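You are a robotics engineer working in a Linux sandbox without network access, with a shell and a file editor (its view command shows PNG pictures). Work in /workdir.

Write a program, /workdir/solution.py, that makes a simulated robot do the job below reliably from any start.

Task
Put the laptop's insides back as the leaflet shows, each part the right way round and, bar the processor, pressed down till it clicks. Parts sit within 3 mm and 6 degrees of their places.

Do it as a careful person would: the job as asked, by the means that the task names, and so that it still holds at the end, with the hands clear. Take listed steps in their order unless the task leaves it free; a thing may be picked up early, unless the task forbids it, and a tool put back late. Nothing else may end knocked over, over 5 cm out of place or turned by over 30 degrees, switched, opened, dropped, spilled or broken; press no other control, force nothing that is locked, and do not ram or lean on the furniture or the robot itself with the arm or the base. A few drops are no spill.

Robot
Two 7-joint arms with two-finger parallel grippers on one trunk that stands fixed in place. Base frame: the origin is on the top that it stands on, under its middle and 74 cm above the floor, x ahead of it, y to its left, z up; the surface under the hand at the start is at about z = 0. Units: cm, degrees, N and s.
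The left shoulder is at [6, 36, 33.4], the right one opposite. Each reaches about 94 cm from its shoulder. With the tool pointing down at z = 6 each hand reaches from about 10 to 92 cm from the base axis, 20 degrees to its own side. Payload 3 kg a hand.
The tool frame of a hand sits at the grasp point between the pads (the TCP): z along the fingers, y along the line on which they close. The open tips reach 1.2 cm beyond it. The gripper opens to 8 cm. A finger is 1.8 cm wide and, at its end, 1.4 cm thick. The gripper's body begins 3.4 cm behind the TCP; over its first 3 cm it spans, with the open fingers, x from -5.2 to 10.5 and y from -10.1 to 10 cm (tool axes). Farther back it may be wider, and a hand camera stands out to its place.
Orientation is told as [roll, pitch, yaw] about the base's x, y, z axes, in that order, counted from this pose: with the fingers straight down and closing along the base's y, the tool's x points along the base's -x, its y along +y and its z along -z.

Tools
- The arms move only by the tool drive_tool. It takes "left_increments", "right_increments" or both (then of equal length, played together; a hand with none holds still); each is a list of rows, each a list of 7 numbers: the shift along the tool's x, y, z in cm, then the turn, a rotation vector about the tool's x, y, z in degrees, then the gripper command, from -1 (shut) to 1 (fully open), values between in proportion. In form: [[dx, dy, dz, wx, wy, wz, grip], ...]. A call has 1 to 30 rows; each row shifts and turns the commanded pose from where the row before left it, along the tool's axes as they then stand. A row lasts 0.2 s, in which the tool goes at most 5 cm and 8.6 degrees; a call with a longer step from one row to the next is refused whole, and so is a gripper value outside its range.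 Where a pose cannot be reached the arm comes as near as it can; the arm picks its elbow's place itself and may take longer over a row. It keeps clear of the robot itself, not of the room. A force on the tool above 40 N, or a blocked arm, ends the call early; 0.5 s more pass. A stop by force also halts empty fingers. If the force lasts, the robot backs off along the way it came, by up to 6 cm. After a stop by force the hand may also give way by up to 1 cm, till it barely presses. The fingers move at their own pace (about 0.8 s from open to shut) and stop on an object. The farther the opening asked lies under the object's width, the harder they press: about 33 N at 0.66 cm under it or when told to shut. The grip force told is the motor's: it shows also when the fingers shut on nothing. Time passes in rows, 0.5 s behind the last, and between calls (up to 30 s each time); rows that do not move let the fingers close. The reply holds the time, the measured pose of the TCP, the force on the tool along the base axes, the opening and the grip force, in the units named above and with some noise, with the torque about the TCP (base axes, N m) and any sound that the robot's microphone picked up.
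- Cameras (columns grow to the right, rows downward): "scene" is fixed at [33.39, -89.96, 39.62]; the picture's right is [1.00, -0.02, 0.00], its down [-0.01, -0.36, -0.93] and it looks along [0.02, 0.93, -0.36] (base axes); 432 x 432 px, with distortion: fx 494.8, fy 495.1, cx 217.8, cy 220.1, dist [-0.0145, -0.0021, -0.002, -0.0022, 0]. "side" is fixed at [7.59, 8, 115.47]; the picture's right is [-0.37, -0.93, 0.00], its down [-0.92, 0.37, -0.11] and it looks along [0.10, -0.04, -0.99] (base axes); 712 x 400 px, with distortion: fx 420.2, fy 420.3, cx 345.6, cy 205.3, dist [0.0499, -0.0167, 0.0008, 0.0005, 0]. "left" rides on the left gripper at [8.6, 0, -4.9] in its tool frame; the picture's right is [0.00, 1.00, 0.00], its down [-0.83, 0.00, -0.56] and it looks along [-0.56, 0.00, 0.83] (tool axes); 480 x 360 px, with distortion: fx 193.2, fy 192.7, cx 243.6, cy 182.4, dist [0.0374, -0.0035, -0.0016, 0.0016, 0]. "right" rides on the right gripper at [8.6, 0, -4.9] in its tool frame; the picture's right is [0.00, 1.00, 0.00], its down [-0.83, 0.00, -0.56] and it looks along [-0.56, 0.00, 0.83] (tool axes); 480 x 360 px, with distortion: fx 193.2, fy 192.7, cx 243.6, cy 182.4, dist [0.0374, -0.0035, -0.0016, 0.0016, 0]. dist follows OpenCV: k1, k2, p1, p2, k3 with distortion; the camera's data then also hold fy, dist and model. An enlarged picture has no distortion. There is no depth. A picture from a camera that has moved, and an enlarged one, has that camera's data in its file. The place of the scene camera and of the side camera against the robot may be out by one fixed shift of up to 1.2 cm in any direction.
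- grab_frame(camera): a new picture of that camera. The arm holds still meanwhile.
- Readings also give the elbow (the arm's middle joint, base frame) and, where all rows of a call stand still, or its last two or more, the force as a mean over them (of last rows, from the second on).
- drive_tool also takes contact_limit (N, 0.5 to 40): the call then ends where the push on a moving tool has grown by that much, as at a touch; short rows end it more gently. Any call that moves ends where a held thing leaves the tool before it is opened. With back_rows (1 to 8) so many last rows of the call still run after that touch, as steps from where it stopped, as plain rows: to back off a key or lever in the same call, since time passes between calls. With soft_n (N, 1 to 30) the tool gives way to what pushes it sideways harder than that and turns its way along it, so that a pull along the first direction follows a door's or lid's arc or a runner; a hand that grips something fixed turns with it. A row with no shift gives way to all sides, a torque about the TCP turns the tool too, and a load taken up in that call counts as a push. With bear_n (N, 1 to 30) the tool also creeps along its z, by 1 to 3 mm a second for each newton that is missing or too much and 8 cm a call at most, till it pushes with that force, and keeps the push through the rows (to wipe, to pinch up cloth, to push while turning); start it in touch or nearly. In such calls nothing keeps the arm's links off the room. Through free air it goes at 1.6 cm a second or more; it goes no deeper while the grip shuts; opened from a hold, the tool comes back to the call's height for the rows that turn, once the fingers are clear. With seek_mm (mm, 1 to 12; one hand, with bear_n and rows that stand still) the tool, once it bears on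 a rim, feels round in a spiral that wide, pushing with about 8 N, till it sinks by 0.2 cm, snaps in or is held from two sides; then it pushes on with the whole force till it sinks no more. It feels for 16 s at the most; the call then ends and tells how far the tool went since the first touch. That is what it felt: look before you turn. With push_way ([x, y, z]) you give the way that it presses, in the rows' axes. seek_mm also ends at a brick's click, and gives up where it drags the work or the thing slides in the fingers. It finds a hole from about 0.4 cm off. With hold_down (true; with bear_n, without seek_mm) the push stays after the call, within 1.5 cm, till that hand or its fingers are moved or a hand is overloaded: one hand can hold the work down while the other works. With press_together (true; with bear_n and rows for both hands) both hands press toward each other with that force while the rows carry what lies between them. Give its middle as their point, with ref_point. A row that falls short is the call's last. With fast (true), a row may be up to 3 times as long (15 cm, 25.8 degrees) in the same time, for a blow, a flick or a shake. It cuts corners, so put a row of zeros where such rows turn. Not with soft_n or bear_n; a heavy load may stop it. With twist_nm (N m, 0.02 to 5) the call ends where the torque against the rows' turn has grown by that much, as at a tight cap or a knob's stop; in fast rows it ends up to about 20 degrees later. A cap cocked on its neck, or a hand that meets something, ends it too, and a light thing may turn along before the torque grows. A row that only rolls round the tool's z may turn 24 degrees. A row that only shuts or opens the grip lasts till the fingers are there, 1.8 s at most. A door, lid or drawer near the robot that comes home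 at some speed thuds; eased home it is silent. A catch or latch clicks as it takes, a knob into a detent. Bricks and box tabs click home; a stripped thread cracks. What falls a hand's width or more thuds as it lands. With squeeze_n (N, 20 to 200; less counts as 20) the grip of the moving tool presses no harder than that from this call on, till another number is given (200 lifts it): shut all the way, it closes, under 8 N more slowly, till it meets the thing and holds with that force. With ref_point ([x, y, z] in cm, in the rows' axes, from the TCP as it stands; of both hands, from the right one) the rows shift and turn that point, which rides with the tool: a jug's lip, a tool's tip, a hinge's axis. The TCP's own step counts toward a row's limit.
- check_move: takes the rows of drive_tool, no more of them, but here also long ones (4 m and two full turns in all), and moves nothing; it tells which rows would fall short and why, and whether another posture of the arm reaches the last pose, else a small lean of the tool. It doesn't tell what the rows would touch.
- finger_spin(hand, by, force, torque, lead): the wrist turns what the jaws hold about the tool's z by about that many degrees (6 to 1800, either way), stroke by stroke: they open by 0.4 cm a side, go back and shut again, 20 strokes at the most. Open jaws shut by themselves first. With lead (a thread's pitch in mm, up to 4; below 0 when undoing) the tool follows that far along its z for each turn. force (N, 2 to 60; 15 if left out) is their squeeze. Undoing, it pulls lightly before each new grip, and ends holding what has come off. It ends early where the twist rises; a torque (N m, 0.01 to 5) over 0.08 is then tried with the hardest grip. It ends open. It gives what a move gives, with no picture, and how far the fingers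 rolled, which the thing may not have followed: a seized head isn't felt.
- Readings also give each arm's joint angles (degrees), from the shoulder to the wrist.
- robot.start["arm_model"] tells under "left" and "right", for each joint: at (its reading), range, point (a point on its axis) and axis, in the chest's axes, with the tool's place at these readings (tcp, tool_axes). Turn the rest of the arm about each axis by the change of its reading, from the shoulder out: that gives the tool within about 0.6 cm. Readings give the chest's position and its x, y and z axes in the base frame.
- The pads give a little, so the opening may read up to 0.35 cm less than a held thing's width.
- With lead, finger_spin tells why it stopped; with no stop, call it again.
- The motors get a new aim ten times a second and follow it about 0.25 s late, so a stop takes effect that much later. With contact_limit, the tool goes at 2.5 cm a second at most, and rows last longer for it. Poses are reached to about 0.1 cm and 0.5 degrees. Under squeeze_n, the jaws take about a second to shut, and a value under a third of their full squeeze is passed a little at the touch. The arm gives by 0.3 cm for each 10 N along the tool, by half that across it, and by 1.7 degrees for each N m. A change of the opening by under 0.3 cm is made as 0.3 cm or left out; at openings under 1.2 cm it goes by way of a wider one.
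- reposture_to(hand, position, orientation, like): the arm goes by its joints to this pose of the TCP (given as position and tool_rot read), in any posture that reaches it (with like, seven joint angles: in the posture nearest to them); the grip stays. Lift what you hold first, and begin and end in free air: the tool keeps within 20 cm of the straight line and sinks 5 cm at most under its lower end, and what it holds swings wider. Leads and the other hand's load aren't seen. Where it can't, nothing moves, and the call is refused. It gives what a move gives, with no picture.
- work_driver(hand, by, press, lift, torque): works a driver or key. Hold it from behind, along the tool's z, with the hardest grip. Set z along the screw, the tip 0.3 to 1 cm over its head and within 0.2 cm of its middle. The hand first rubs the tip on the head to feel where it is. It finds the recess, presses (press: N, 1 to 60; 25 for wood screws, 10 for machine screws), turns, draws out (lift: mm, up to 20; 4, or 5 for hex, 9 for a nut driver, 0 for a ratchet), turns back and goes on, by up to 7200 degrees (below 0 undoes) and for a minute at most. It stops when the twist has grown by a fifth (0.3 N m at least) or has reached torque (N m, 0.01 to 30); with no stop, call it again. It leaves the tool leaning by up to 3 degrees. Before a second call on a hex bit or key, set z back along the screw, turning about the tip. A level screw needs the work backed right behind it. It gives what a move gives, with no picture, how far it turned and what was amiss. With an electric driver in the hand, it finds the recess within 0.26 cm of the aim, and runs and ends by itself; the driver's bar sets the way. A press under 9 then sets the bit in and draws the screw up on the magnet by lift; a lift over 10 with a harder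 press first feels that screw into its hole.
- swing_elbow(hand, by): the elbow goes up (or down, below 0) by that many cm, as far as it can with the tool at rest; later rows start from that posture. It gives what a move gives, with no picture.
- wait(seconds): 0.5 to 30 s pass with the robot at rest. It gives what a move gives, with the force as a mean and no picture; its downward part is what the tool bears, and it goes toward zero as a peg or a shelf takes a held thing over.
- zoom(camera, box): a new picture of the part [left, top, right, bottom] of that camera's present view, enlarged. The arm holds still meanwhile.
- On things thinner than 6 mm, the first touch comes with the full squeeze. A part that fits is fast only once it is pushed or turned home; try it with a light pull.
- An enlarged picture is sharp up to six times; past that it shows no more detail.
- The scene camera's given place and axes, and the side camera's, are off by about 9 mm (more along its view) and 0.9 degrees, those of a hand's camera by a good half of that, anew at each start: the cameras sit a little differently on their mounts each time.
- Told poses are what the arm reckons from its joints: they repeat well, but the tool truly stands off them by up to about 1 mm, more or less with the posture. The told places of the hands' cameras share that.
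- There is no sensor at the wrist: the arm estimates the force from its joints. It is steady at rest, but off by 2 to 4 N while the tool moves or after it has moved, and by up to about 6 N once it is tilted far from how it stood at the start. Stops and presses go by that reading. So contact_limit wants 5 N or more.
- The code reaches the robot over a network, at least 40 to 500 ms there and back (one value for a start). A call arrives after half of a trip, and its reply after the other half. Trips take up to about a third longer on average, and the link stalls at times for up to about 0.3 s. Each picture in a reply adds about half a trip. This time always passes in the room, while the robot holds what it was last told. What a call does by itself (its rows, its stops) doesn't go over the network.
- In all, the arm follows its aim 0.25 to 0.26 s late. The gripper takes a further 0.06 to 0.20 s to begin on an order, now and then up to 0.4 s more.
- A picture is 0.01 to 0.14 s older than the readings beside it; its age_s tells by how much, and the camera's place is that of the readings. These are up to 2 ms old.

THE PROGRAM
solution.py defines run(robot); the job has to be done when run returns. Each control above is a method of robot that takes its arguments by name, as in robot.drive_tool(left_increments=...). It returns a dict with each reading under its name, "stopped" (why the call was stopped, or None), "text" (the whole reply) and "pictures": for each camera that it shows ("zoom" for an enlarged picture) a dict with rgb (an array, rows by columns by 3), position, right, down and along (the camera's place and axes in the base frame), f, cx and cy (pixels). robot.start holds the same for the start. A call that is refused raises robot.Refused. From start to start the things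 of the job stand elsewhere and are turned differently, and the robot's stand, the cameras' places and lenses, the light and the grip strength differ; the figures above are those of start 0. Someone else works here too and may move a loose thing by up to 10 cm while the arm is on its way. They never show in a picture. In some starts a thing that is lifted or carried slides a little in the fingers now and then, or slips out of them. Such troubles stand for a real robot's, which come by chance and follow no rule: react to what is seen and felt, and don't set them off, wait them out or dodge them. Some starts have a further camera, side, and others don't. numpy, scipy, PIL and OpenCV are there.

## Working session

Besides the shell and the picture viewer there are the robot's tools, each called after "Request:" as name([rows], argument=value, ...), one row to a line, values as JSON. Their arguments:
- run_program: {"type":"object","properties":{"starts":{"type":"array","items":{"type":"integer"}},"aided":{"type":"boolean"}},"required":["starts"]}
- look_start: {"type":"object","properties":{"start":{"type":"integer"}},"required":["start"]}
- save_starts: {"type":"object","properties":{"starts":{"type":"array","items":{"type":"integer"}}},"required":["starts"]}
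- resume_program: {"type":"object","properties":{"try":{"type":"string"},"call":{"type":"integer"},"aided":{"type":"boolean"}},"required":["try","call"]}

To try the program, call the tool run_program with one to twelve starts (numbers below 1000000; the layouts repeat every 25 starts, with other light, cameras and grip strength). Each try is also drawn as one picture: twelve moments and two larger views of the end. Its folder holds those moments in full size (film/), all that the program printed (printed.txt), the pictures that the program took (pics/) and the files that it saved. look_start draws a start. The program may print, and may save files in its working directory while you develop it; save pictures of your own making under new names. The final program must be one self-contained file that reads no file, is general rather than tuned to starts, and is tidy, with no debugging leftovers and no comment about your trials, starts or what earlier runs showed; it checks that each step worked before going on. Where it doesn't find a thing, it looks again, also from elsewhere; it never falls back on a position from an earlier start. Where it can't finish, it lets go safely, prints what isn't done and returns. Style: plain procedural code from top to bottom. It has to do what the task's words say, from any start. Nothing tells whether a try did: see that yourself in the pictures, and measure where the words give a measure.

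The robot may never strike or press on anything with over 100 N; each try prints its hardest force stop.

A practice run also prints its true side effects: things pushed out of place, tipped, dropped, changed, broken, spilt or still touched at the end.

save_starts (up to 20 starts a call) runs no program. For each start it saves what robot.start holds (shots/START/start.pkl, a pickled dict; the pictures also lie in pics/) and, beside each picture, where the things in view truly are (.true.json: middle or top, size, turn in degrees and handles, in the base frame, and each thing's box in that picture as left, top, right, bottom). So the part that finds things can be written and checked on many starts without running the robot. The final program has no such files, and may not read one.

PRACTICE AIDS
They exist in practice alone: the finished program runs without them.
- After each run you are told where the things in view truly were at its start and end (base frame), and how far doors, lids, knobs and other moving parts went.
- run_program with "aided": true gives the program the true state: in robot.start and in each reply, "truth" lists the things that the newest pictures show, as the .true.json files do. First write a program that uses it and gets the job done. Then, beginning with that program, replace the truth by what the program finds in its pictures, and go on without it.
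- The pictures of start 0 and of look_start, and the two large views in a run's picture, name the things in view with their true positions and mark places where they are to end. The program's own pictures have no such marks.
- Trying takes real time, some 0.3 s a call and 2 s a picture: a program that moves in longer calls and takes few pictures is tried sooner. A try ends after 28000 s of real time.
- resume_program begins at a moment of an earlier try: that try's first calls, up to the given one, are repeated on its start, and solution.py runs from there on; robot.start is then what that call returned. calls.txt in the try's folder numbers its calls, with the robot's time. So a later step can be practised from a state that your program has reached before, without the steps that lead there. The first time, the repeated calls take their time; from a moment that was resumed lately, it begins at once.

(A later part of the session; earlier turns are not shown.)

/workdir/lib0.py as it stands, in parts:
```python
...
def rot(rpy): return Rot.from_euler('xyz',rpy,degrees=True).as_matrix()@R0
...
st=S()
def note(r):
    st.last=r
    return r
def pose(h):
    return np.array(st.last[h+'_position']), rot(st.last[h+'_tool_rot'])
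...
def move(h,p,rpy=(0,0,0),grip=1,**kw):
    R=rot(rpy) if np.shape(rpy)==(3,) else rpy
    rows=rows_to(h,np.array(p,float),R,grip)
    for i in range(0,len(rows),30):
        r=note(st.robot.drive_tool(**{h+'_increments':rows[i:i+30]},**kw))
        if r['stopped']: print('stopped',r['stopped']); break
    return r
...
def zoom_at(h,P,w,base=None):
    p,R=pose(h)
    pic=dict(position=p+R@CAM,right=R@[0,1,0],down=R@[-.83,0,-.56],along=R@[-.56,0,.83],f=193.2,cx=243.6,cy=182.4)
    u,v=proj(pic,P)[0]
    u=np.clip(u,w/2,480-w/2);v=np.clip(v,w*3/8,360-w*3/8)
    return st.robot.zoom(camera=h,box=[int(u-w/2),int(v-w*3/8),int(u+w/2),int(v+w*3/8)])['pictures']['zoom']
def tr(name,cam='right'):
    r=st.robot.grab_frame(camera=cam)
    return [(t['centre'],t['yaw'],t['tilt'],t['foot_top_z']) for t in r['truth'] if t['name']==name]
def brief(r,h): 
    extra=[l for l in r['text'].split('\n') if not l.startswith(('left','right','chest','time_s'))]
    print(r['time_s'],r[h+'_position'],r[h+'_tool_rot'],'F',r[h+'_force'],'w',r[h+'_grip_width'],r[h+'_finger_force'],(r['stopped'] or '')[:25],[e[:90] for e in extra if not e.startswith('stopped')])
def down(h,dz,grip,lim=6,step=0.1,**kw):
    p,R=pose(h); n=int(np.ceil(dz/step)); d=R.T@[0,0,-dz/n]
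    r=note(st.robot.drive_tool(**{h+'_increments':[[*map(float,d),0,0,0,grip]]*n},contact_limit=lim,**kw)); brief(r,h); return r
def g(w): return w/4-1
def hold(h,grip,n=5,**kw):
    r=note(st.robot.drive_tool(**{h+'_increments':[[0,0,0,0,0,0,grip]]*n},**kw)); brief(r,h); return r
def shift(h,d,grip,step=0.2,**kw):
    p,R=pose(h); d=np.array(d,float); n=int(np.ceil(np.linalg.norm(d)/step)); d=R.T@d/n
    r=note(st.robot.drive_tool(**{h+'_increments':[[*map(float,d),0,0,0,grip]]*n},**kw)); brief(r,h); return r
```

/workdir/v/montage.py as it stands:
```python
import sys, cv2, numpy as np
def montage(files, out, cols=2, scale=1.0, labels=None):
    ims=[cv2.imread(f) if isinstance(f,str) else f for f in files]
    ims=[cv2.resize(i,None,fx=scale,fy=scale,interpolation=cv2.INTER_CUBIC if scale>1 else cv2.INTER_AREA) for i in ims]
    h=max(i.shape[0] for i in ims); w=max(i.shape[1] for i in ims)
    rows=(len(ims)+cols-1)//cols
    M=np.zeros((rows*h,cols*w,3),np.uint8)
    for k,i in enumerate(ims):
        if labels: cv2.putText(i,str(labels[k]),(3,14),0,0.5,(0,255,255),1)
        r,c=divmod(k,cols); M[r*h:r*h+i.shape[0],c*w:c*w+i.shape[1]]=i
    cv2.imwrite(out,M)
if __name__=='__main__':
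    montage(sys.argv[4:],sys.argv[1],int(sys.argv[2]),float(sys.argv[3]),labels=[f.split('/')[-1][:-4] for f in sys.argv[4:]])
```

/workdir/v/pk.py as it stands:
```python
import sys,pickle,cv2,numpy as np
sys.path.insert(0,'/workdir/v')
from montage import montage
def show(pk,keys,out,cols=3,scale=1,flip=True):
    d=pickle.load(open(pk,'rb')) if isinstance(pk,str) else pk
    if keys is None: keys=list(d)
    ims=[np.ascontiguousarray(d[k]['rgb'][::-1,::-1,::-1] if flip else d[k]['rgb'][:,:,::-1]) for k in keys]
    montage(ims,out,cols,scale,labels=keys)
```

```bash
cd /workdir; cat > ex1.py <<'E'
def run(robot):
    st.robot=robot; note(robot.start)
    out={}
    t=[t for t in robot.start['truth'] if t['name']=='processor'][0]
    c=np.array(t['centre'])
    h='left'
    p,R=pose('right'); move('right',[p[0]-5,p[1]-10,p[2]+3]); move('right',[30,-75,35],(0,0,-60))
    p,R=pose(h); move(h,[p[0]-5,p[1],p[2]+3])
    move(h,[40,0,25]);  move(h,[30,c[1],15])
    yaw=24; u=-np.array([np.cos(np.radians(24)),np.sin(np.radians(24)),0]); off=1.9
    q=c+u*off
    move(h,[q[0],q[1],5],(0,0,yaw),g(4.3)); move(h,[q[0],q[1],3.2],(0,0,yaw),g(4.3))
    down(h,1.3,g(4.3),lim=5)
    hold(h,-1,6)
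    out['a']=zoom_at(h,c,140)
    d=np.array([-1,0,0])
    for i in range(8):
        r=shift(h,d*0.2,-1,step=0.05)
        print(tr('processor'))
        if r['stopped']: break
    out['b']=zoom_at(h,c,140)
    pickle.dump(out,open('ex1.pkl','wb'))
E
cat lib0.py ex1.py > solution.py
```

```text
(no output)
```

Request:
run_program(starts=[17], aided=true)

```text
start 17: the program ran to its end; ended at 30 s after 27 calls; force stops 0; side effects: none; picture: runs/013_start17/film.png
truly, at the start (base frame, cm): processor middle [24.7, -25.2, 1.1], turned -156.0 degrees; main board middle [48.0, 26.7, 1.3], turned -170.0 degrees; cooling fan middle [12.7, -17.2, 0.6], turned -72.0 degrees; hard drive middle [16.6, 5.0, 0.4], turned 114.0 degrees; flat battery middle [40.3, -59.9, 0.9], turned -98.0 degrees; speaker middle [40.3, -39.1, 1.0], turned -84.0 degrees; speaker middle [40.6, -44.3, 0.8], turned -91.0 degrees; lid hinge middle [49.6, -54.6, 0.8], turned 88.0 degrees; lid hinge middle [49.5, -32.5, 0.6], turned -106.0 degrees; power jack middle [57.6, 9.4, 0.6], turned 75.0 degrees; port board middle [37.8, -49.0, 1.3], turned -84.0 degrees; memory stick middle [24.6, -40.0, 1.0], turned -90.0 degrees; memory stick middle [24.6, -50.2, 1.0], turned -90.0 degrees; radio card middle [31.4, -45.0, 1.0], turned -90.0 degrees; coin cell middle [27.9, -56.7, 0.4], turned -105.0 degrees; heat sink middle [22.5, 21.5, 1.1], turned -164.0 degrees
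truly, at the end (base frame, cm): processor middle [24.7, -25.2, 1.1], turned -156.0 degrees; main board middle [48.0, 26.7, 1.3], turned -170.0 degrees; cooling fan middle [12.7, -17.2, 0.6], turned -72.0 degrees; hard drive middle [16.6, 5.0, 0.4], turned 114.0 degrees; flat battery middle [40.3, -59.9, 0.9], turned -98.0 degrees; speaker middle [40.3, -39.1, 1.0], turned -84.0 degrees; speaker middle [40.6, -44.3, 0.8], turned -91.0 degrees; lid hinge middle [49.6, -54.6, 0.8], turned 88.0 degrees; lid hinge middle [49.5, -32.5, 0.6], turned -106.0 degrees; power jack middle [57.6, 9.4, 0.6], turned 75.0 degrees; port board middle [37.8, -49.0, 1.3], turned -84.0 degrees; memory stick middle [24.6, -40.0, 1.0], turned -90.0 degrees; memory stick middle [24.6, -50.2, 1.0], turned -90.0 degrees; radio card middle [31.4, -45.0, 1.0], turned -90.0 degrees; coin cell middle [27.9, -56.7, 0.4], turned -105.0 degrees; heat sink middle [22.5, 21.5, 1.1], turned -164.0 degrees
14.2 [24.78, -25.8, 6.0] [-0.2, 0.1, 17.8] F [-0.8, 1.5, 0.2] w 4.3 0.1  []
16.4 [24.78, -25.8, 6.01] [-0.2, 0.1, 17.8] F [-0.8, 1.5, 0.2] w 0.0 29.5  []
17.9 [24.78, -25.8, 6.01] [-0.2, 0.1, 17.8] F [-0.9, 1.6, 0.2] w 0.0 30.2  []
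[([24.7, -25.2, 1.1], -156.0, 2, [0.8, 1.3])]
19.5 [24.78, -25.81, 6.01] [-0.2, 0.1, 17.8] F [-0.8, 1.6, 0.2] w 0.0 29.9  []
[([24.7, -25.2, 1.1], -156.0, 2, [0.8, 1.3])]
21.1 [24.78, -25.8, 6.01] [-0.2, 0.1, 17.8] F [-0.8, 1.6, 0.2] w 0.0 29.3  []
[([24.7, -25.2, 1.1], -156.0, 2, [0.8, 1.3])]
22.7 [24.78, -25.8, 6.01] [-0.2, 0.1, 17.8] F [-0.8, 1.6, 0.2] w 0.0 29.7  []
[([24.7, -25.2, 1.1], -156.0, 2, [0.8, 1.3])]
24.3 [24.78, -25.81, 6.01] [-0.2, 0.1, 17.8] F [-0.8, 1.6, 0.2] w 0.0 29.8  []
[([24.7, -25.2, 1.1], -156.0, 2, [0.8, 1.3])]
25.9 [24.78, -25.8, 6.01] [-0.2, 0.1, 17.8] F [-0.8, 1.5, 0.2] w 0.0 29.9  []
[([24.7, -25.2, 1.1], -156.0, 2, [0.8, 1.3])]
27.5 [24.78, -25.8, 6.01] [-0.2, 0.1, 17.8] F [-0.8, 1.5, 0.2] w 0.0 29.8  []
[([24.7, -25.2, 1.1], -156.0, 2, [0.8, 1.3])]
29.1 [24.78, -25.8, 6.01] [-0.2, 0.1, 17.8] F [-0.8, 1.6, 0.2] w 0.0 30.1  []
[([24.7, -25.2, 1.1], -156.0, 2, [0.8, 1.3])]
```

```bash
cd /workdir; sed -i 's/move(h,\[40,0,25\]);  move(h,\[30,c\[1\],15\])/move(h,[35,0,25],(0,0,-80));  move(h,[30,-15,15],(0,0,-156))/; s/yaw=24; u=/yaw=-156; u=/' ex1.py; cat lib0.py ex1.py > solution.py
```

```text
(no output)
```

Request:
run_program(starts=[17], aided=true)

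```text
start 17: the program ran to its end; ended at 30 s after 27 calls; force stops 0; side effects: none; picture: runs/014_start17/film.png
truly, at the start (base frame, cm): processor middle [24.7, -25.2, 1.1], turned -156.0 degrees; main board middle [48.0, 26.7, 1.3], turned -170.0 degrees; cooling fan middle [12.7, -17.2, 0.6], turned -72.0 degrees; hard drive middle [16.6, 5.0, 0.4], turned 114.0 degrees; flat battery middle [40.3, -59.9, 0.9], turned -98.0 degrees; speaker middle [40.3, -39.1, 1.0], turned -84.0 degrees; speaker middle [40.6, -44.3, 0.8], turned -91.0 degrees; lid hinge middle [49.6, -54.6, 0.8], turned 88.0 degrees; lid hinge middle [49.5, -32.5, 0.6], turned -106.0 degrees; power jack middle [57.6, 9.4, 0.6], turned 75.0 degrees; port board middle [37.8, -49.0, 1.3], turned -84.0 degrees; memory stick middle [24.6, -40.0, 1.0], turned -90.0 degrees; memory stick middle [24.6, -50.2, 1.0], turned -90.0 degrees; radio card middle [31.4, -45.0, 1.0], turned -90.0 degrees; coin cell middle [27.9, -56.7, 0.4], turned -105.0 degrees; heat sink middle [22.5, 21.5, 1.1], turned -164.0 degrees
truly, at the end (base frame, cm): processor middle [24.6, -25.2, 1.1], turned -156.0 degrees; main board middle [48.0, 26.7, 1.3], turned -170.0 degrees; cooling fan middle [12.7, -17.2, 0.6], turned -72.0 degrees; hard drive middle [16.6, 5.0, 0.4], turned 114.0 degrees; flat battery middle [40.3, -59.9, 0.9], turned -98.0 degrees; speaker middle [40.3, -39.1, 1.0], turned -84.0 degrees; speaker middle [40.6, -44.3, 0.8], turned -91.0 degrees; lid hinge middle [49.6, -54.6, 0.8], turned 88.0 degrees; lid hinge middle [49.5, -32.5, 0.6], turned -106.0 degrees; power jack middle [57.6, 9.4, 0.6], turned 75.0 degrees; port board middle [37.8, -49.0, 1.3], turned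 -84.0 degrees; memory stick middle [24.6, -40.0, 1.0], turned -90.0 degrees; memory stick middle [24.6, -50.2, 1.0], turned -90.0 degrees; radio card middle [31.4, -45.0, 1.0], turned -90.0 degrees; coin cell middle [27.9, -56.7, 0.4], turned -105.0 degrees; heat sink middle [22.5, 21.5, 1.1], turned -164.0 degrees
16.1 [22.96, -26.01, 2.18] [0.2, -0.2, -155.8] F [-0.3, 1.2, -0.2] w 4.3 0.0 stopped in row 13 (left h []
18.1 [22.92, -25.95, 2.17] [0.0, -0.1, -155.7] F [-1.8, 3.6, 0.9] w 3.36 43.0  []
19.7 [22.92, -25.95, 2.17] [0.0, -0.1, -155.7] F [1.8, 2.4, 0.1] w 3.36 42.4  []
[([24.7, -25.2, 1.1], -156.0, 2, [0.8, 1.3])]
21.3 [22.92, -25.95, 2.17] [0.0, -0.1, -155.7] F [5.7, 1.6, -0.5] w 3.36 42.8  []
[([24.7, -25.2, 1.1], -156.0, 2, [0.8, 1.3])]
22.9 [22.91, -25.95, 2.17] [0.1, 0.0, -155.7] F [9.0, 0.2, -0.5] w 3.36 42.4  []
[([24.7, -25.2, 1.1], -156.0, 2, [0.8, 1.3])]
24.5 [22.89, -25.95, 2.17] [0.1, 0.2, -155.8] F [13.4, -0.9, -0.5] w 3.36 43.4  []
[([24.7, -25.2, 1.1], -156.0, 2, [0.8, 1.3])]
26.1 [22.87, -25.95, 2.17] [0.2, 0.3, -155.7] F [16.9, -1.1, -0.5] w 3.36 43.0  []
[([24.7, -25.2, 1.1], -156.0, 2, [0.8, 1.3])]
27.6 [22.86, -25.93, 2.18] [0.2, 0.4, -155.7] F [20.6, -1.5, -0.5] w 3.36 43.0  []
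[([24.6, -25.2, 1.1], -156.0, 2, [0.8, 1.4])]
29.2 [22.31, -26.14, 2.24] [0.7, 0.2, -155.9] F [12.2, -5.7, -0.3] w 3.43 43.0  []
[([24.6, -25.2, 1.1], -156.0, 2, [0.8, 1.4])]
29.9 [21.45, -26.06, 2.18] [0.2, -0.2, -155.8] F [-0.6, 0.8, 0.3] w 0.0 30.3 stopped in row 1 (left ha []
[([24.6, -25.2, 1.1], -156.0, 2, [0.8, 1.4])]
```

```bash
cd /workdir; cat > ex1.py <<'E'
def run(robot):
    st.robot=robot; note(robot.start)
    out={}
    t=[t for t in robot.start['truth'] if t['name']=='processor'][0]
    c=np.array(t['centre'])
    h='left'
    p,R=pose('right'); move('right',[p[0]-5,p[1]-10,p[2]+3]); move('right',[30,-75,35],(0,0,-60))
    p,R=pose(h); move(h,[p[0]-5,p[1],p[2]+3])
    move(h,[35,0,25],(0,0,-80));  move(h,[30,-15,15],(0,0,-156))
    yaw=-156; u=-np.array([np.cos(np.radians(24)),np.sin(np.radians(24)),0]); off=1.75
    q=c+u*off
    move(h,[q[0],q[1],5],(0,0,yaw),g(4.3)); move(h,[q[0],q[1],3.2],(0,0,yaw),g(4.3))
    down(h,1.3,g(4.3),lim=5)
    hold(h,-1,6)
    out['a']=zoom_at(h,c,140)
    def turn(w,d=(0,0,0),n=6):
        p,R=pose(h)
        r=note(robot.drive_tool(left_increments=[[*map(float,R.T@np.array(d)/n),*map(float,R.T@np.array(w)/n),-1]]*n)); brief(r,h); print('   M',r['left_moment'],tr('processor'))
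    turn((0,0,0),(-0.5,0,0))
    for a in (10,-20,20,-20,20,-10): turn((0,0,a))
    for a in (0.8,-1.6,1.6,-0.8): turn((0,0,0),(0,a,0))
    for a in (0.6,-1.0,1.0,-0.6): turn((0,0,0),(0,0,a))
    out['b']=zoom_at(h,c,140)
    pickle.dump(out,open('ex1.pkl','wb'))
E
cat lib0.py ex1.py > solution.py
```

```text
(no output)
```

Request:
run_program(starts=[17], aided=true)

```text
start 17: the program ran to its end; ended at 47 s after 41 calls; force stops 0; side effects: none; picture: runs/015_start17/film.png
truly, at the start (base frame, cm): processor middle [24.7, -25.2, 1.1], turned -156.0 degrees; main board middle [48.0, 26.7, 1.3], turned -170.0 degrees; cooling fan middle [12.7, -17.2, 0.6], turned -72.0 degrees; hard drive middle [16.6, 5.0, 0.4], turned 114.0 degrees; flat battery middle [40.3, -59.9, 0.9], turned -98.0 degrees; speaker middle [40.3, -39.1, 1.0], turned -84.0 degrees; speaker middle [40.6, -44.3, 0.8], turned -91.0 degrees; lid hinge middle [49.6, -54.6, 0.8], turned 88.0 degrees; lid hinge middle [49.5, -32.5, 0.6], turned -106.0 degrees; power jack middle [57.6, 9.4, 0.6], turned 75.0 degrees; port board middle [37.8, -49.0, 1.3], turned -84.0 degrees; memory stick middle [24.6, -40.0, 1.0], turned -90.0 degrees; memory stick middle [24.6, -50.2, 1.0], turned -90.0 degrees; radio card middle [31.4, -45.0, 1.0], turned -90.0 degrees; coin cell middle [27.9, -56.7, 0.4], turned -105.0 degrees; heat sink middle [22.5, 21.5, 1.1], turned -164.0 degrees
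truly, at the end (base frame, cm): processor middle [24.7, -25.2, 1.1], turned -156.0 degrees; main board middle [48.0, 26.7, 1.3], turned -170.0 degrees; cooling fan middle [12.7, -17.2, 0.6], turned -72.0 degrees; hard drive middle [16.6, 5.0, 0.4], turned 114.0 degrees; flat battery middle [40.3, -59.9, 0.9], turned -98.0 degrees; speaker middle [40.3, -39.1, 1.0], turned -84.0 degrees; speaker middle [40.6, -44.3, 0.8], turned -91.0 degrees; lid hinge middle [49.6, -54.6, 0.8], turned 88.0 degrees; lid hinge middle [49.5, -32.5, 0.6], turned -106.0 degrees; power jack middle [57.6, 9.4, 0.6], turned 75.0 degrees; port board middle [37.8, -49.0, 1.3], turned -84.0 degrees; memory stick middle [24.6, -40.0, 1.0], turned -90.0 degrees; memory stick middle [24.6, -50.2, 1.0], turned -90.0 degrees; radio card middle [31.4, -45.0, 1.0], turned -90.0 degrees; coin cell middle [27.9, -56.7, 0.4], turned -105.0 degrees; heat sink middle [22.5, 21.5, 1.1], turned -164.0 degrees
14.5 [23.13, -25.88, 2.87] [0.2, 0.0, -156.2] F [-0.8, 0.9, -0.5] w 4.3 0.1 stopped in row 7 (left ha []
16.8 [23.14, -25.89, 2.88] [0.2, 0.0, -156.2] F [-0.9, 1.3, -0.9] w 0.0 30.3  []
18.8 [22.65, -25.9, 2.87] [0.3, 0.0, -156.2] F [-0.4, 1.7, -0.4] w 0.0 29.7  []
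   M [-0.27, -0.09, -0.09] [([24.7, -25.2, 1.1], -156.0, 2, [0.8, 1.3])]
20.8 [22.57, -25.87, 2.81] [0.2, -0.1, -146.0] F [-0.7, 1.9, -0.2] w 0.0 29.5  []
   M [-0.32, -0.11, -0.07] [([24.7, -25.2, 1.1], -156.0, 2, [0.8, 1.3])]
22.8 [22.58, -25.88, 2.83] [0.2, 0.1, -166.0] F [-0.3, 1.3, -0.5] w 0.0 29.9  []
   M [-0.28, -0.03, 0.01] [([24.7, -25.2, 1.1], -156.0, 2, [0.8, 1.3])]
24.8 [22.62, -25.89, 2.82] [0.2, -0.1, -146.0] F [-0.3, 1.6, -0.6] w 0.0 29.7  []
   M [-0.3, -0.04, -0.16] [([24.7, -25.2, 1.1], -156.0, 2, [0.8, 1.3])]
26.7 [22.6, -25.87, 2.81] [0.2, 0.1, -165.9] F [-0.4, 1.6, -0.1] w 0.0 30.1  []
   M [-0.35, 0.01, -0.13] [([24.7, -25.2, 1.1], -156.0, 2, [0.8, 1.3])]
28.7 [22.6, -25.9, 2.85] [0.2, 0.0, -146.0] F [0.7, 1.7, -1.2] w 0.0 29.9  []
   M [-0.26, 0.14, -0.11] [([24.7, -25.2, 1.1], -156.0, 2, [0.8, 1.3])]
30.8 [22.6, -25.85, 2.86] [0.2, 0.1, -156.1] F [-0.1, 1.5, -1.0] w 0.0 29.6  []
   M [-0.19, 0.07, -0.03] [([24.7, -25.2, 1.1], -156.0, 2, [0.8, 1.3])]
32.8 [22.55, -25.11, 2.79] [0.2, 0.1, -156.0] F [-0.1, 0.7, -0.3] w 0.0 29.2  []
   M [-0.1, 0.04, -0.12] [([24.7, -25.2, 1.1], -156.0, 2, [0.8, 1.3])]
34.8 [22.57, -26.7, 2.81] [0.2, 0.1, -156.0] F [-0.5, 1.4, -0.7] w 0.0 29.5  []
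   M [-0.3, -0.12, -0.04] [([24.7, -25.2, 1.1], -156.0, 2, [0.8, 1.3])]
36.8 [22.55, -25.1, 2.85] [0.2, 0.1, -156.0] F [1.0, 0.8, -0.5] w 0.0 30.4  []
   M [-0.14, 0.16, -0.09] [([24.7, -25.2, 1.1], -156.0, 2, [0.8, 1.3])]
38.8 [22.56, -25.91, 2.84] [0.2, 0.1, -156.0] F [0.7, 1.8, -0.4] w 0.0 30.0  []
   M [-0.29, 0.11, -0.27] [([24.7, -25.2, 1.1], -156.0, 2, [0.8, 1.3])]
40.8 [22.61, -25.9, 3.45] [0.2, 0.1, -156.0] F [-0.3, 2.3, -0.5] w 0.0 29.9  []
   M [-0.29, -0.05, -0.12] [([24.7, -25.2, 1.1], -156.0, 2, [0.8, 1.3])]
42.8 [22.64, -25.91, 2.43] [0.2, 0.1, -156.0] F [-0.1, 1.5, 0.7] w 0.0 29.4  []
   M [-0.31, 0.08, 0.0] [([24.7, -25.2, 1.1], -156.0, 2, [0.8, 1.3])]
44.8 [22.61, -25.91, 3.45] [0.2, 0.1, -156.0] F [0.1, 1.9, -0.7] w 0.0 29.3  []
   M [-0.22, -0.01, 0.0] [([24.7, -25.2, 1.1], -156.0, 2, [0.8, 1.3])]
46.8 [22.61, -25.9, 2.86] [0.2, 0.1, -156.0] F [0.5, 2.6, 0.0] w 0.0 29.6  []
   M [-0.3, 0.0, -0.19] [([24.7, -25.2, 1.1], -156.0, 2, [0.8, 1.3])]
```

```bash
cd /workdir; head -8 $(ls -d runs/* | tail -1)/printed.txt
```

```text
14.5 [23.13, -25.88, 2.87] [0.2, 0.0, -156.2] F [-0.8, 0.9, -0.5] w 4.3 0.1 stopped in row 7 (left ha []
16.8 [23.14, -25.89, 2.88] [0.2, 0.0, -156.2] F [-0.9, 1.3, -0.9] w 0.0 30.3  []
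18.8 [22.65, -25.9, 2.87] [0.3, 0.0, -156.2] F [-0.4, 1.7, -0.4] w 0.0 29.7  []
   M [-0.27, -0.09, -0.09] [([24.7, -25.2, 1.1], -156.0, 2, [0.8, 1.3])]
20.8 [22.57, -25.87, 2.81] [0.2, -0.1, -146.0] F [-0.7, 1.9, -0.2] w 0.0 29.5  []
   M [-0.32, -0.11, -0.07] [([24.7, -25.2, 1.1], -156.0, 2, [0.8, 1.3])]
22.8 [22.58, -25.88, 2.83] [0.2, 0.1, -166.0] F [-0.3, 1.3, -0.5] w 0.0 29.9  []
   M [-0.28, -0.03, 0.01] [([24.7, -25.2, 1.1], -156.0, 2, [0.8, 1.3])]
```

```bash
cd /workdir; python3 - <<'E'
s=open('lib0.py').read()
s+='''
_log=open('log.txt','w')
def print(*a): _log.write(' '.join(map(str,a))+'\\n'); _log.flush()
'''
open('lib0.py','w').write(s)
E
sed -i 's/off=1.75/off=1.92/' ex1.py; cat lib0.py ex1.py > solution.py; cat > v/last <<'E'
#!/bin/bash
cat $(ls -d /workdir/runs/* | tail -1)/log.txt
E
chmod +x v/last
```

```text
(no output)
```

Request:
run_program(starts=[17], aided=true)

```text
start 17: the program ran to its end; ended at 49 s after 41 calls; force stops 1, the hardest at 46 N; side effects: lap processor is still touched; picture: runs/016_start17/film.png
truly, at the start (base frame, cm): processor middle [24.7, -25.2, 1.1], turned -156.0 degrees; main board middle [48.0, 26.7, 1.3], turned -170.0 degrees; cooling fan middle [12.7, -17.2, 0.6], turned -72.0 degrees; hard drive middle [16.6, 5.0, 0.4], turned 114.0 degrees; flat battery middle [40.3, -59.9, 0.9], turned -98.0 degrees; speaker middle [40.3, -39.1, 1.0], turned -84.0 degrees; speaker middle [40.6, -44.3, 0.8], turned -91.0 degrees; lid hinge middle [49.6, -54.6, 0.8], turned 88.0 degrees; lid hinge middle [49.5, -32.5, 0.6], turned -106.0 degrees; power jack middle [57.6, 9.4, 0.6], turned 75.0 degrees; port board middle [37.8, -49.0, 1.3], turned -84.0 degrees; memory stick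 middle [24.6, -40.0, 1.0], turned -90.0 degrees; memory stick middle [24.6, -50.2, 1.0], turned -90.0 degrees; radio card middle [31.4, -45.0, 1.0], turned -90.0 degrees; coin cell middle [27.9, -56.7, 0.4], turned -105.0 degrees; heat sink middle [22.5, 21.5, 1.1], turned -164.0 degrees
truly, at the end (base frame, cm): processor middle [24.7, -25.2, 1.1], turned -156.0 degrees; main board middle [48.0, 26.7, 1.3], turned -170.0 degrees; cooling fan middle [12.7, -17.2, 0.6], turned -72.0 degrees; hard drive middle [16.6, 5.0, 0.4], turned 114.0 degrees; flat battery middle [40.3, -59.9, 0.9], turned -98.0 degrees; speaker middle [40.3, -39.1, 1.0], turned -84.0 degrees; speaker middle [40.6, -44.3, 0.8], turned -91.0 degrees; lid hinge middle [49.6, -54.6, 0.8], turned 88.0 degrees; lid hinge middle [49.5, -32.5, 0.6], turned -106.0 degrees; power jack middle [57.6, 9.4, 0.6], turned 75.0 degrees; port board middle [37.8, -49.0, 1.3], turned -84.0 degrees; memory stick middle [24.6, -40.0, 1.0], turned -90.0 degrees; memory stick middle [24.6, -50.2, 1.0], turned -90.0 degrees; radio card middle [31.4, -45.0, 1.0], turned -90.0 degrees; coin cell middle [27.9, -56.7, 0.4], turned -105.0 degrees; heat sink middle [22.5, 21.5, 1.1], turned -164.0 degrees
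```

```bash
cd /workdir; v/last
```

```text
16.0 [22.94, -26.04, 2.19] [0.2, -0.2, -155.8] F [0.3, 1.0, 0.3] w 4.3 0.0 stopped in row 13 (left h []
18.0 [22.9, -25.95, 2.17] [0.2, -0.2, -155.8] F [-2.9, 3.6, 1.1] w 3.36 42.9  []
20.0 [22.89, -25.96, 2.17] [0.2, 0.0, -155.7] F [7.3, 1.8, -0.6] w 3.36 42.4  []
   M [-0.04, -0.07, -0.05] [([24.7, -25.2, 1.1], -156.0, 2, [0.8, 1.3])]
22.0 [22.9, -26.1, 2.2] [0.4, 0.1, -146.7] F [9.1, -2.5, -1.1] w 3.41 42.8  []
   M [-0.24, -0.07, -0.57] [([24.7, -25.2, 1.1], -156.0, 2, [0.8, 1.3])]
24.2 [21.6, -24.99, 1.89] [-1.5, -0.2, -163.5] F [-2.7, -0.2, 0.0] w 0.0 30.0 stopped in row 6 (left ha ['stops so far: 1, the hardest at 46 N']
   M [-0.12, 0.05, -0.09] [([24.7, -25.2, 1.1], -155.0, 2, [0.8, 1.3])]
26.2 [21.54, -25.17, 1.94] [-1.2, -0.4, -143.6] F [-3.9, -3.6, -1.3] w 0.0 29.9  ['stops so far: 1, the hardest at 46 N']
   M [-0.34, 0.02, -0.23] [([24.7, -25.2, 1.1], -155.0, 2, [0.8, 1.3])]
28.2 [21.61, -24.98, 1.91] [-1.5, -0.1, -163.5] F [-2.0, 2.5, -0.3] w 0.0 29.2  ['stops so far: 1, the hardest at 46 N']
   M [-0.37, 0.17, -0.04] [([24.7, -25.2, 1.1], -155.0, 2, [0.8, 1.3])]
30.2 [21.56, -25.17, 1.97] [-1.4, -0.5, -143.8] F [-5.5, -3.9, -0.2] w 0.0 29.6  ['stops so far: 1, the hardest at 46 N']
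   M [-0.25, 0.02, -0.26] [([24.7, -25.2, 1.1], -156.0, 2, [0.8, 1.3])]
32.2 [21.64, -24.97, 1.94] [-1.6, -0.3, -153.6] F [-1.8, 2.2, 1.1] w 0.0 29.5  ['stops so far: 1, the hardest at 46 N']
   M [-0.2, -0.01, -0.07] [([24.7, -25.2, 1.1], -156.0, 2, [0.8, 1.3])]
34.1 [21.46, -24.45, 1.98] [-1.2, -0.5, -153.9] F [-4.7, -5.2, 0.5] w 0.0 29.9  ['stops so far: 1, the hardest at 46 N']
   M [-0.32, -0.05, -0.18] [([24.7, -25.2, 1.1], -156.0, 2, [0.8, 1.3])]
36.1 [21.7, -25.78, 1.86] [-1.6, -0.3, -153.6] F [-0.2, 1.8, -0.4] w 0.0 30.0  ['stops so far: 1, the hardest at 46 N']
   M [-0.32, -0.06, -0.05] [([24.7, -25.2, 1.1], -156.0, 2, [0.8, 1.3])]
38.1 [21.46, -24.45, 1.98] [-1.2, -0.6, -153.9] F [-4.1, -6.2, -0.5] w 0.0 30.3  ['stops so far: 1, the hardest at 46 N']
   M [-0.19, 0.16, -0.23] [([24.7, -25.2, 1.1], -156.0, 2, [0.8, 1.3])]
40.2 [21.66, -25.0, 1.85] [-1.6, -0.3, -153.6] F [-1.0, 2.3, -0.9] w 0.0 29.9  ['stops so far: 1, the hardest at 46 N']
   M [-0.26, 0.07, -0.07] [([24.7, -25.2, 1.1], -156.0, 2, [0.8, 1.3])]
42.2 [21.69, -25.02, 2.39] [-1.5, -0.3, -153.6] F [-0.1, 1.8, -1.9] w 0.0 29.5  ['stops so far: 1, the hardest at 46 N']
   M [-0.26, 0.06, -0.03] [([24.7, -25.2, 1.1], -156.0, 2, [0.8, 1.3])]
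44.2 [21.62, -24.93, 1.4] [-1.6, -0.3, -153.6] F [0.9, 2.2, -0.1] w 0.0 30.6  ['stops so far: 1, the hardest at 46 N']
   M [-0.32, 0.12, 0.0] [([24.7, -25.2, 1.1], -156.0, 2, [0.8, 1.3])]
46.2 [21.67, -25.02, 2.43] [-1.5, -0.3, -153.6] F [0.7, 2.7, -1.0] w 0.0 29.5  ['stops so far: 1, the hardest at 46 N']
   M [-0.38, 0.2, -0.17] [([24.7, -25.2, 1.1], -156.0, 2, [0.8, 1.3])]
48.2 [21.66, -24.95, 1.87] [-1.6, -0.3, -153.6] F [-0.1, 1.8, -0.2] w 0.0 29.6  ['stops so far: 1, the hardest at 46 N']
   M [-0.3, 0.1, -0.09] [([24.7, -25.2, 1.1], -156.0, 2, [0.8, 1.3])]
```

```bash
cd /workdir; cat > ex1.py <<'E'
def run(robot):
    st.robot=robot; note(robot.start)
    out={}
    t=[t for t in robot.start['truth'] if t['name']=='processor'][0]
    c=np.array(t['centre'])
    if c[0]<30:
        h='left'
        p,R=pose('right'); move('right',[p[0]-5,p[1]-10,p[2]+3]); move('right',[30,-75,35],(0,0,-60))
        p,R=pose(h); move(h,[p[0]-5,p[1],p[2]+3])
        move(h,[35,0,25],(0,0,-80));  move(h,[30,-15,15],(0,0,-156))
        yaw=-156; u=-np.array([np.cos(np.radians(24)),np.sin(np.radians(24)),0]); off=1.92
        q=c+u*off
        move(h,[q[0],q[1],5],(0,0,yaw),g(4.3)); move(h,[q[0],q[1],3.2],(0,0,yaw),g(4.3))
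        down(h,1.3,g(4.3),lim=5)
        hold(h,-1,6)
        out['a']=zoom_at(h,c,80)
        shift(h,[-1.0,0,0],-1,step=0.1)
        for i in range(4):
            out['b%d'%i]=zoom_at(h,c,80)
            brief(note(robot.wait(seconds=20)),h); print(tr('processor'))
    else:
        r=move('left',[40,35,25])
        r=move('left',[c[0]-1,c[1]+13,6],(0,-5,-90))
        def look(k): out[k]=zoom_at('left',[c[0],c[1],1.2],80)
        h='right'
        move(h,[40,-5,20])
        look('0')
        R=rot((0,0,0))
        move(h,[c[0],c[1],5],R,-1); move(h,[c[0],c[1],3],R,-1)
        down(h,1,-1,lim=5,step=0.05)
        shift(h,[0,0,-0.85],-1)
        shift(h,[1.2,0,0],-1,step=0.1)
        for i in range(3):
            brief(note(robot.wait(seconds=20)),h); print(tr('processor'))
        shift(h,[-1.0,0,0.7],-1);shift(h,[0,0,4],-1,step=1)
        look('1')
    pickle.dump(out,open('ex1.pkl','wb'))
E
cat lib0.py ex1.py > solution.py
```

```text
(no output)
```

Request:
run_program(starts=[17,9], aided=true)

```text
start 17: the program ran to its end; ended at 105 s after 23 calls; force stops 0; side effects: lap processor is still touched; picture: runs/017_start17/film.png
truly, at the start (base frame, cm): processor middle [24.7, -25.2, 1.1], turned -156.0 degrees; main board middle [48.0, 26.7, 1.3], turned -170.0 degrees; cooling fan middle [12.7, -17.2, 0.6], turned -72.0 degrees; hard drive middle [16.6, 5.0, 0.4], turned 114.0 degrees; flat battery middle [40.3, -59.9, 0.9], turned -98.0 degrees; speaker middle [40.3, -39.1, 1.0], turned -84.0 degrees; speaker middle [40.6, -44.3, 0.8], turned -91.0 degrees; lid hinge middle [49.6, -54.6, 0.8], turned 88.0 degrees; lid hinge middle [49.5, -32.5, 0.6], turned -106.0 degrees; power jack middle [57.6, 9.4, 0.6],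 turned 75.0 degrees; port board middle [37.8, -49.0, 1.3], turned -84.0 degrees; memory stick middle [24.6, -40.0, 1.0], turned -90.0 degrees; memory stick middle [24.6, -50.2, 1.0], turned -90.0 degrees; radio card middle [31.4, -45.0, 1.0], turned -90.0 degrees; coin cell middle [27.9, -56.7, 0.4], turned -105.0 degrees; heat sink middle [22.5, 21.5, 1.1], turned -164.0 degrees
truly, at the end (base frame, cm): processor middle [24.0, -25.2, 1.1], turned -156.0 degrees; main board middle [48.0, 26.7, 1.3], turned -170.0 degrees; cooling fan middle [12.7, -17.2, 0.6], turned -72.0 degrees; hard drive middle [16.6, 5.0, 0.4], turned 114.0 degrees; flat battery middle [40.3, -59.9, 0.9], turned -98.0 degrees; speaker middle [40.3, -39.1, 1.0], turned -84.0 degrees; speaker middle [40.6, -44.3, 0.8], turned -91.0 degrees; lid hinge middle [49.6, -54.6, 0.8], turned 88.0 degrees; lid hinge middle [49.5, -32.5, 0.6], turned -106.0 degrees; power jack middle [57.6, 9.4, 0.6], turned 75.0 degrees; port board middle [37.8, -49.0, 1.3], turned -84.0 degrees; memory stick middle [24.6, -40.0, 1.0], turned -90.0 degrees; memory stick middle [24.6, -50.2, 1.0], turned -90.0 degrees; radio card middle [31.4, -45.0, 1.0], turned -90.0 degrees; coin cell middle [27.9, -56.7, 0.4], turned -105.0 degrees; heat sink middle [22.5, 21.5, 1.1], turned -164.0 degrees

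start 9: the program ran to its end; ended at 86 s after 18 calls; force stops 0; side effects: none; picture: runs/017_start9/film.png
truly, at the start (base frame, cm): processor middle [41.8, 11.4, 1.1], turned -125.0 degrees; main board middle [45.9, 33.5, 1.7], turned -90.0 degrees; cooling fan middle [21.8, 34.6, 1.1], turned 158.0 degrees; hard drive middle [44.1, 52.3, 0.4], turned -131.0 degrees; flat battery middle [51.2, -36.0, 0.7], turned -118.0 degrees; speaker middle [40.0, -18.9, 1.1], turned -90.0 degrees; speaker middle [38.9, -22.7, 1.4], turned -90.0 degrees; lid hinge middle [41.0, -46.2, 0.6], turned -173.0 degrees; lid hinge middle [34.5, -15.0, 0.8], turned -92.0 degrees; power jack middle [31.1, 51.0, 0.6], turned -22.0 degrees; port board middle [36.2, -30.1, 1.0], turned -75.0 degrees; memory stick middle [24.6, -20.0, 1.0], turned -90.0 degrees; memory stick middle [24.6, -30.2, 1.0], turned -90.0 degrees; radio card middle [31.4, -25.0, 1.0], turned -90.0 degrees; coin cell middle [27.7, -37.1, 0.4], turned -108.0 degrees; heat sink middle [26.4, 14.0, 1.3], turned -11.0 degrees
truly, at the end (base frame, cm): processor middle [41.8, 11.4, 1.1], turned -125.0 degrees; main board middle [45.9, 33.5, 1.7], turned -90.0 degrees; cooling fan middle [21.8, 34.6, 1.1], turned 158.0 degrees; hard drive middle [44.1, 52.3, 0.4], turned -131.0 degrees; flat battery middle [51.2, -36.0, 0.7], turned -118.0 degrees; speaker middle [40.0, -18.9, 1.1], turned -90.0 degrees; speaker middle [38.9, -22.7, 1.4], turned -90.0 degrees; lid hinge middle [41.0, -46.2, 0.6], turned -173.0 degrees; lid hinge middle [34.5, -15.0, 0.8], turned -92.0 degrees; power jack middle [31.1, 51.0, 0.6], turned -22.0 degrees; port board middle [36.2, -30.1, 1.0], turned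 -75.0 degrees; memory stick middle [24.6, -20.0, 1.0], turned -90.0 degrees; memory stick middle [24.6, -30.2, 1.0], turned -90.0 degrees; radio card middle [31.4, -25.0, 1.0], turned -90.0 degrees; coin cell middle [27.7, -37.1, 0.4], turned -108.0 degrees; heat sink middle [26.4, 14.0, 1.3], turned -11.0 degrees
```

```bash
cd /workdir; cat runs/017*/log.txt;  python3 -c "
import sys,glob; sys.path.insert(0,'v')
from pk import *
D={}
for f in sorted(glob.glob('runs/*/ex1.pkl'))[-2:]:
    d=pickle.load(open(f,'rb'))
    for k in d: D[f.split('/')[1]+k]=d[k]
show(D,None,'v/m1.png',4,0.8)
"
```

```text
16.0 [22.94, -26.04, 2.19] [0.2, -0.2, -155.8] F [0.3, 1.0, 0.3] w 4.3 0.0 stopped in row 13 (left h []
18.0 [22.9, -25.95, 2.17] [0.2, -0.2, -155.8] F [-2.9, 3.6, 1.1] w 3.36 42.9  []
20.8 [22.88, -25.95, 2.17] [0.3, 0.2, -155.8] F [16.5, 0.0, -0.6] w 3.36 42.4  []
41.6 [22.64, -25.93, 2.21] [0.3, 0.1, -155.8] F [11.5, -0.1, -0.8] w 3.36 42.8  []
[([24.5, -25.2, 1.1], -156.0, 3, [0.8, 1.4])]
62.7 [22.43, -25.96, 2.24] [0.2, 0.0, -155.8] F [7.8, 0.2, -0.5] w 3.36 42.7  []
[([24.3, -25.2, 1.1], -156.0, 3, [0.8, 1.4])]
83.7 [22.31, -25.96, 2.27] [0.1, 0.0, -155.8] F [5.1, 0.6, 0.2] w 3.36 42.8  []
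[([24.1, -25.2, 1.1], -156.0, 3, [0.8, 1.4])]
104.7 [22.22, -25.98, 2.27] [0.1, -0.1, -155.8] F [3.5, 0.9, 0.7] w 3.36 42.5  []
[([24.0, -25.2, 1.1], -156.0, 4, [0.8, 1.5])]
13.6 [42.08, 10.72, 4.9] [5.4, -0.1, 0.4] F [-0.2, -0.1, -2.2] w 0.0 22.5 stopped in row 12 (right  []
15.4 [41.99, 10.72, 4.06] [4.8, -0.1, 0.4] F [0.1, 0.1, -0.1] w 0.0 22.7  []
18.6 [43.24, 10.68, 4.04] [4.7, -0.1, 0.3] F [-1.8, -0.5, -0.9] w 0.0 23.0  []
39.4 [43.23, 10.68, 4.04] [4.7, -0.1, 0.4] F [-1.7, -0.4, -0.8] w 0.0 21.9  []
[([41.8, 11.4, 1.1], -125.0, 0, [0.9, 1.2])]
60.5 [43.23, 10.68, 4.04] [4.7, -0.1, 0.4] F [-1.7, -0.4, -0.8] w 0.0 22.8  []
[([41.8, 11.4, 1.1], -125.0, 0, [0.9, 1.2])]
81.7 [43.23, 10.68, 4.04] [4.7, -0.1, 0.4] F [-1.7, -0.4, -0.9] w 0.0 22.6  []
[([41.8, 11.4, 1.1], -125.0, 0, [0.9, 1.2])]
84.2 [42.26, 10.68, 4.77] [4.7, -0.1, 0.4] F [-0.2, 1.9, -0.8] w 0.0 22.6  []
85.7 [42.26, 10.69, 8.78] [4.7, -0.1, 0.4] F [-0.1, 1.9, -1.6] w 0.0 22.7  []
```

View /workdir/v/m1.png

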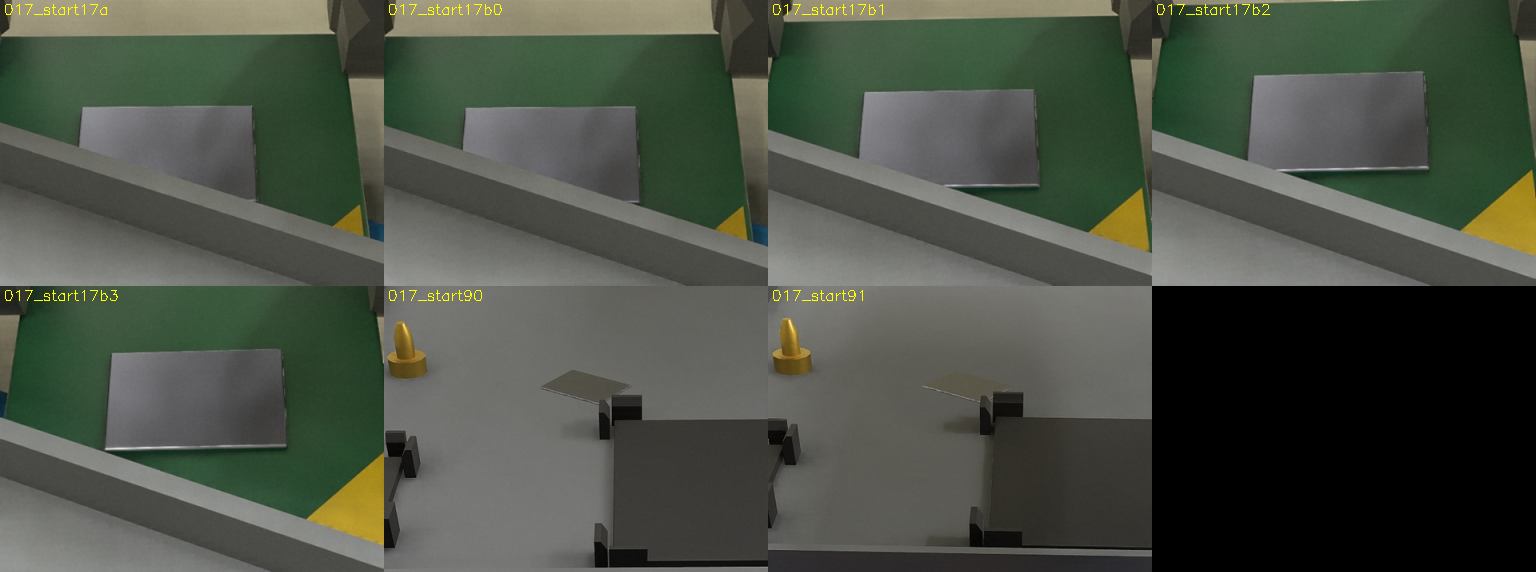

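```bash
cd /workdir
cat > ex1.py <<'E'
def run(robot):
    st.robot=robot; note(robot.start)
    out={}
    t=[t for t in robot.start['truth'] if t['name']=='processor'][0]
    c=np.array(t['centre'])
    r=move('left',[40,45,30])
    h='right'
    move(h,[40,-5,20])
    R=rot((0,0,0))
    move(h,[c[0],c[1],5],R,-1); move(h,[c[0],c[1],3],R,-1)
    down(h,1,-1,lim=5,step=0.05)
    shift(h,[0,0,-0.4],-1)
    shift(h,[0,0,-0.4],-1)
    shift(h,[0.9,0,0],-1,step=0.1)
    for i in range(5):
        brief(note(robot.wait(seconds=20)),h); print(tr('processor'))
        shift(h,[0.2,0,0],-1,step=0.1)
    shift(h,[-1.0,0,0.7],-1);shift(h,[0,0,4],-1,step=1)
    pickle.dump(out,open('ex1.pkl','wb'))
E
cat lib0.py ex1.py > solution.py
```

```text
(no output)
```

Request:
run_program(starts=[9], aided=true)

```text
start 9: the program ran to its end; ended at 131 s after 25 calls; force stops 0; side effects: none; picture: runs/018_start9/film.png
truly, at the start (base frame, cm): processor middle [41.8, 11.4, 1.1], turned -125.0 degrees; main board middle [45.9, 33.5, 1.7], turned -90.0 degrees; cooling fan middle [21.8, 34.6, 1.1], turned 158.0 degrees; hard drive middle [44.1, 52.3, 0.4], turned -131.0 degrees; flat battery middle [51.2, -36.0, 0.7], turned -118.0 degrees; speaker middle [40.0, -18.9, 1.1], turned -90.0 degrees; speaker middle [38.9, -22.7, 1.4], turned -90.0 degrees; lid hinge middle [41.0, -46.2, 0.6], turned -173.0 degrees; lid hinge middle [34.5, -15.0, 0.8], turned -92.0 degrees; power jack middle [31.1, 51.0, 0.6], turned -22.0 degrees; port board middle [36.2, -30.1, 1.0], turned -75.0 degrees; memory stick middle [24.6, -20.0, 1.0], turned -90.0 degrees; memory stick middle [24.6, -30.2, 1.0], turned -90.0 degrees; radio card middle [31.4, -25.0,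 1.0], turned -90.0 degrees; coin cell middle [27.7, -37.1, 0.4], turned -108.0 degrees; heat sink middle [26.4, 14.0, 1.3], turned -11.0 degrees
truly, at the end (base frame, cm): processor middle [42.4, 11.5, 1.1], turned -125.0 degrees; main board middle [45.9, 33.5, 1.7], turned -90.0 degrees; cooling fan middle [21.8, 34.6, 1.1], turned 158.0 degrees; hard drive middle [44.1, 52.3, 0.4], turned -131.0 degrees; flat battery middle [51.2, -36.0, 0.7], turned -118.0 degrees; speaker middle [40.0, -18.9, 1.1], turned -90.0 degrees; speaker middle [38.9, -22.7, 1.4], turned -90.0 degrees; lid hinge middle [41.0, -46.2, 0.6], turned -173.0 degrees; lid hinge middle [34.5, -15.0, 0.8], turned -92.0 degrees; power jack middle [31.1, 51.0, 0.6], turned -22.0 degrees; port board middle [36.2, -30.1, 1.0], turned -75.0 degrees; memory stick middle [24.6, -20.0, 1.0], turned -90.0 degrees; memory stick middle [24.6, -30.2, 1.0], turned -90.0 degrees; radio card middle [31.4, -25.0, 1.0], turned -90.0 degrees; coin cell middle [27.7, -37.1, 0.4], turned -108.0 degrees; heat sink middle [26.4, 14.0, 1.3], turned -11.0 degrees
```

```bash
cd /workdir; v/last
```

```text
10.3 [41.88, 11.33, 2.46] [0.4, 0.0, -0.1] F [-0.4, 1.1, 0.2] w 0.0 22.4 stopped in row 16 (right  []
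11.5 [41.88, 11.34, 2.45] [0.4, -0.1, -0.1] F [-3.0, -2.3, 8.9] w 0.0 22.9  []
12.7 [41.88, 11.34, 2.44] [0.4, -0.1, -0.1] F [-5.8, -5.9, 18.4] w 0.0 22.9  []
15.2 [42.39, 11.63, 2.46] [0.4, 0.2, 0.1] F [-13.6, -5.0, 18.3] w 0.0 22.5  []
36.0 [42.5, 11.66, 2.45] [0.5, 0.1, 0.1] F [-10.8, -3.1, 17.2] w 0.0 23.0  []
[([41.9, 11.4, 1.1], -125.0, 0, [0.9, 1.2])]
37.6 [42.51, 11.66, 2.44] [0.5, 0.2, 0.1] F [-14.0, -3.2, 17.9] w 0.0 23.3  []
58.3 [42.65, 11.7, 2.44] [0.5, 0.1, 0.1] F [-11.1, -1.8, 16.8] w 0.0 22.2  []
[([42.1, 11.5, 1.1], -125.0, 0, [0.9, 1.2])]
59.9 [42.76, 11.71, 2.47] [0.5, 0.2, 0.1] F [-14.5, -0.9, 17.5] w 0.0 22.8  []
80.7 [42.9, 11.69, 2.44] [0.6, 0.1, 0.1] F [-11.6, 0.4, 16.5] w 0.0 22.7  []
[([42.2, 11.5, 1.1], -125.0, 0, [0.9, 1.2])]
82.4 [42.91, 11.69, 2.44] [0.5, 0.2, 0.1] F [-14.8, -0.3, 17.5] w 0.0 22.4  []
103.2 [43.02, 11.73, 2.44] [0.6, 0.1, 0.1] F [-11.9, 0.9, 16.6] w 0.0 22.9  []
[([42.3, 11.5, 1.1], -125.0, 0, [0.9, 1.2])]
104.8 [43.07, 11.73, 2.47] [0.5, 0.3, 0.1] F [-15.3, -0.9, 18.3] w 0.0 22.5  []
125.6 [43.21, 11.74, 2.45] [0.6, 0.1, 0.1] F [-11.8, 1.0, 16.8] w 0.0 22.6  []
[([42.4, 11.5, 1.1], -125.0, 0, [0.9, 1.2])]
127.2 [43.22, 11.75, 2.44] [0.5, 0.3, 0.1] F [-16.6, -1.2, 18.8] w 0.0 22.9  []
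129.3 [42.79, 11.39, 2.47] [0.4, -0.1, -0.1] F [-1.0, 2.3, 1.2] w 0.0 22.8  []
130.9 [42.81, 11.41, 6.4] [0.4, -0.1, -0.1] F [-1.4, 1.8, -2.3] w 0.0 22.7  []
```

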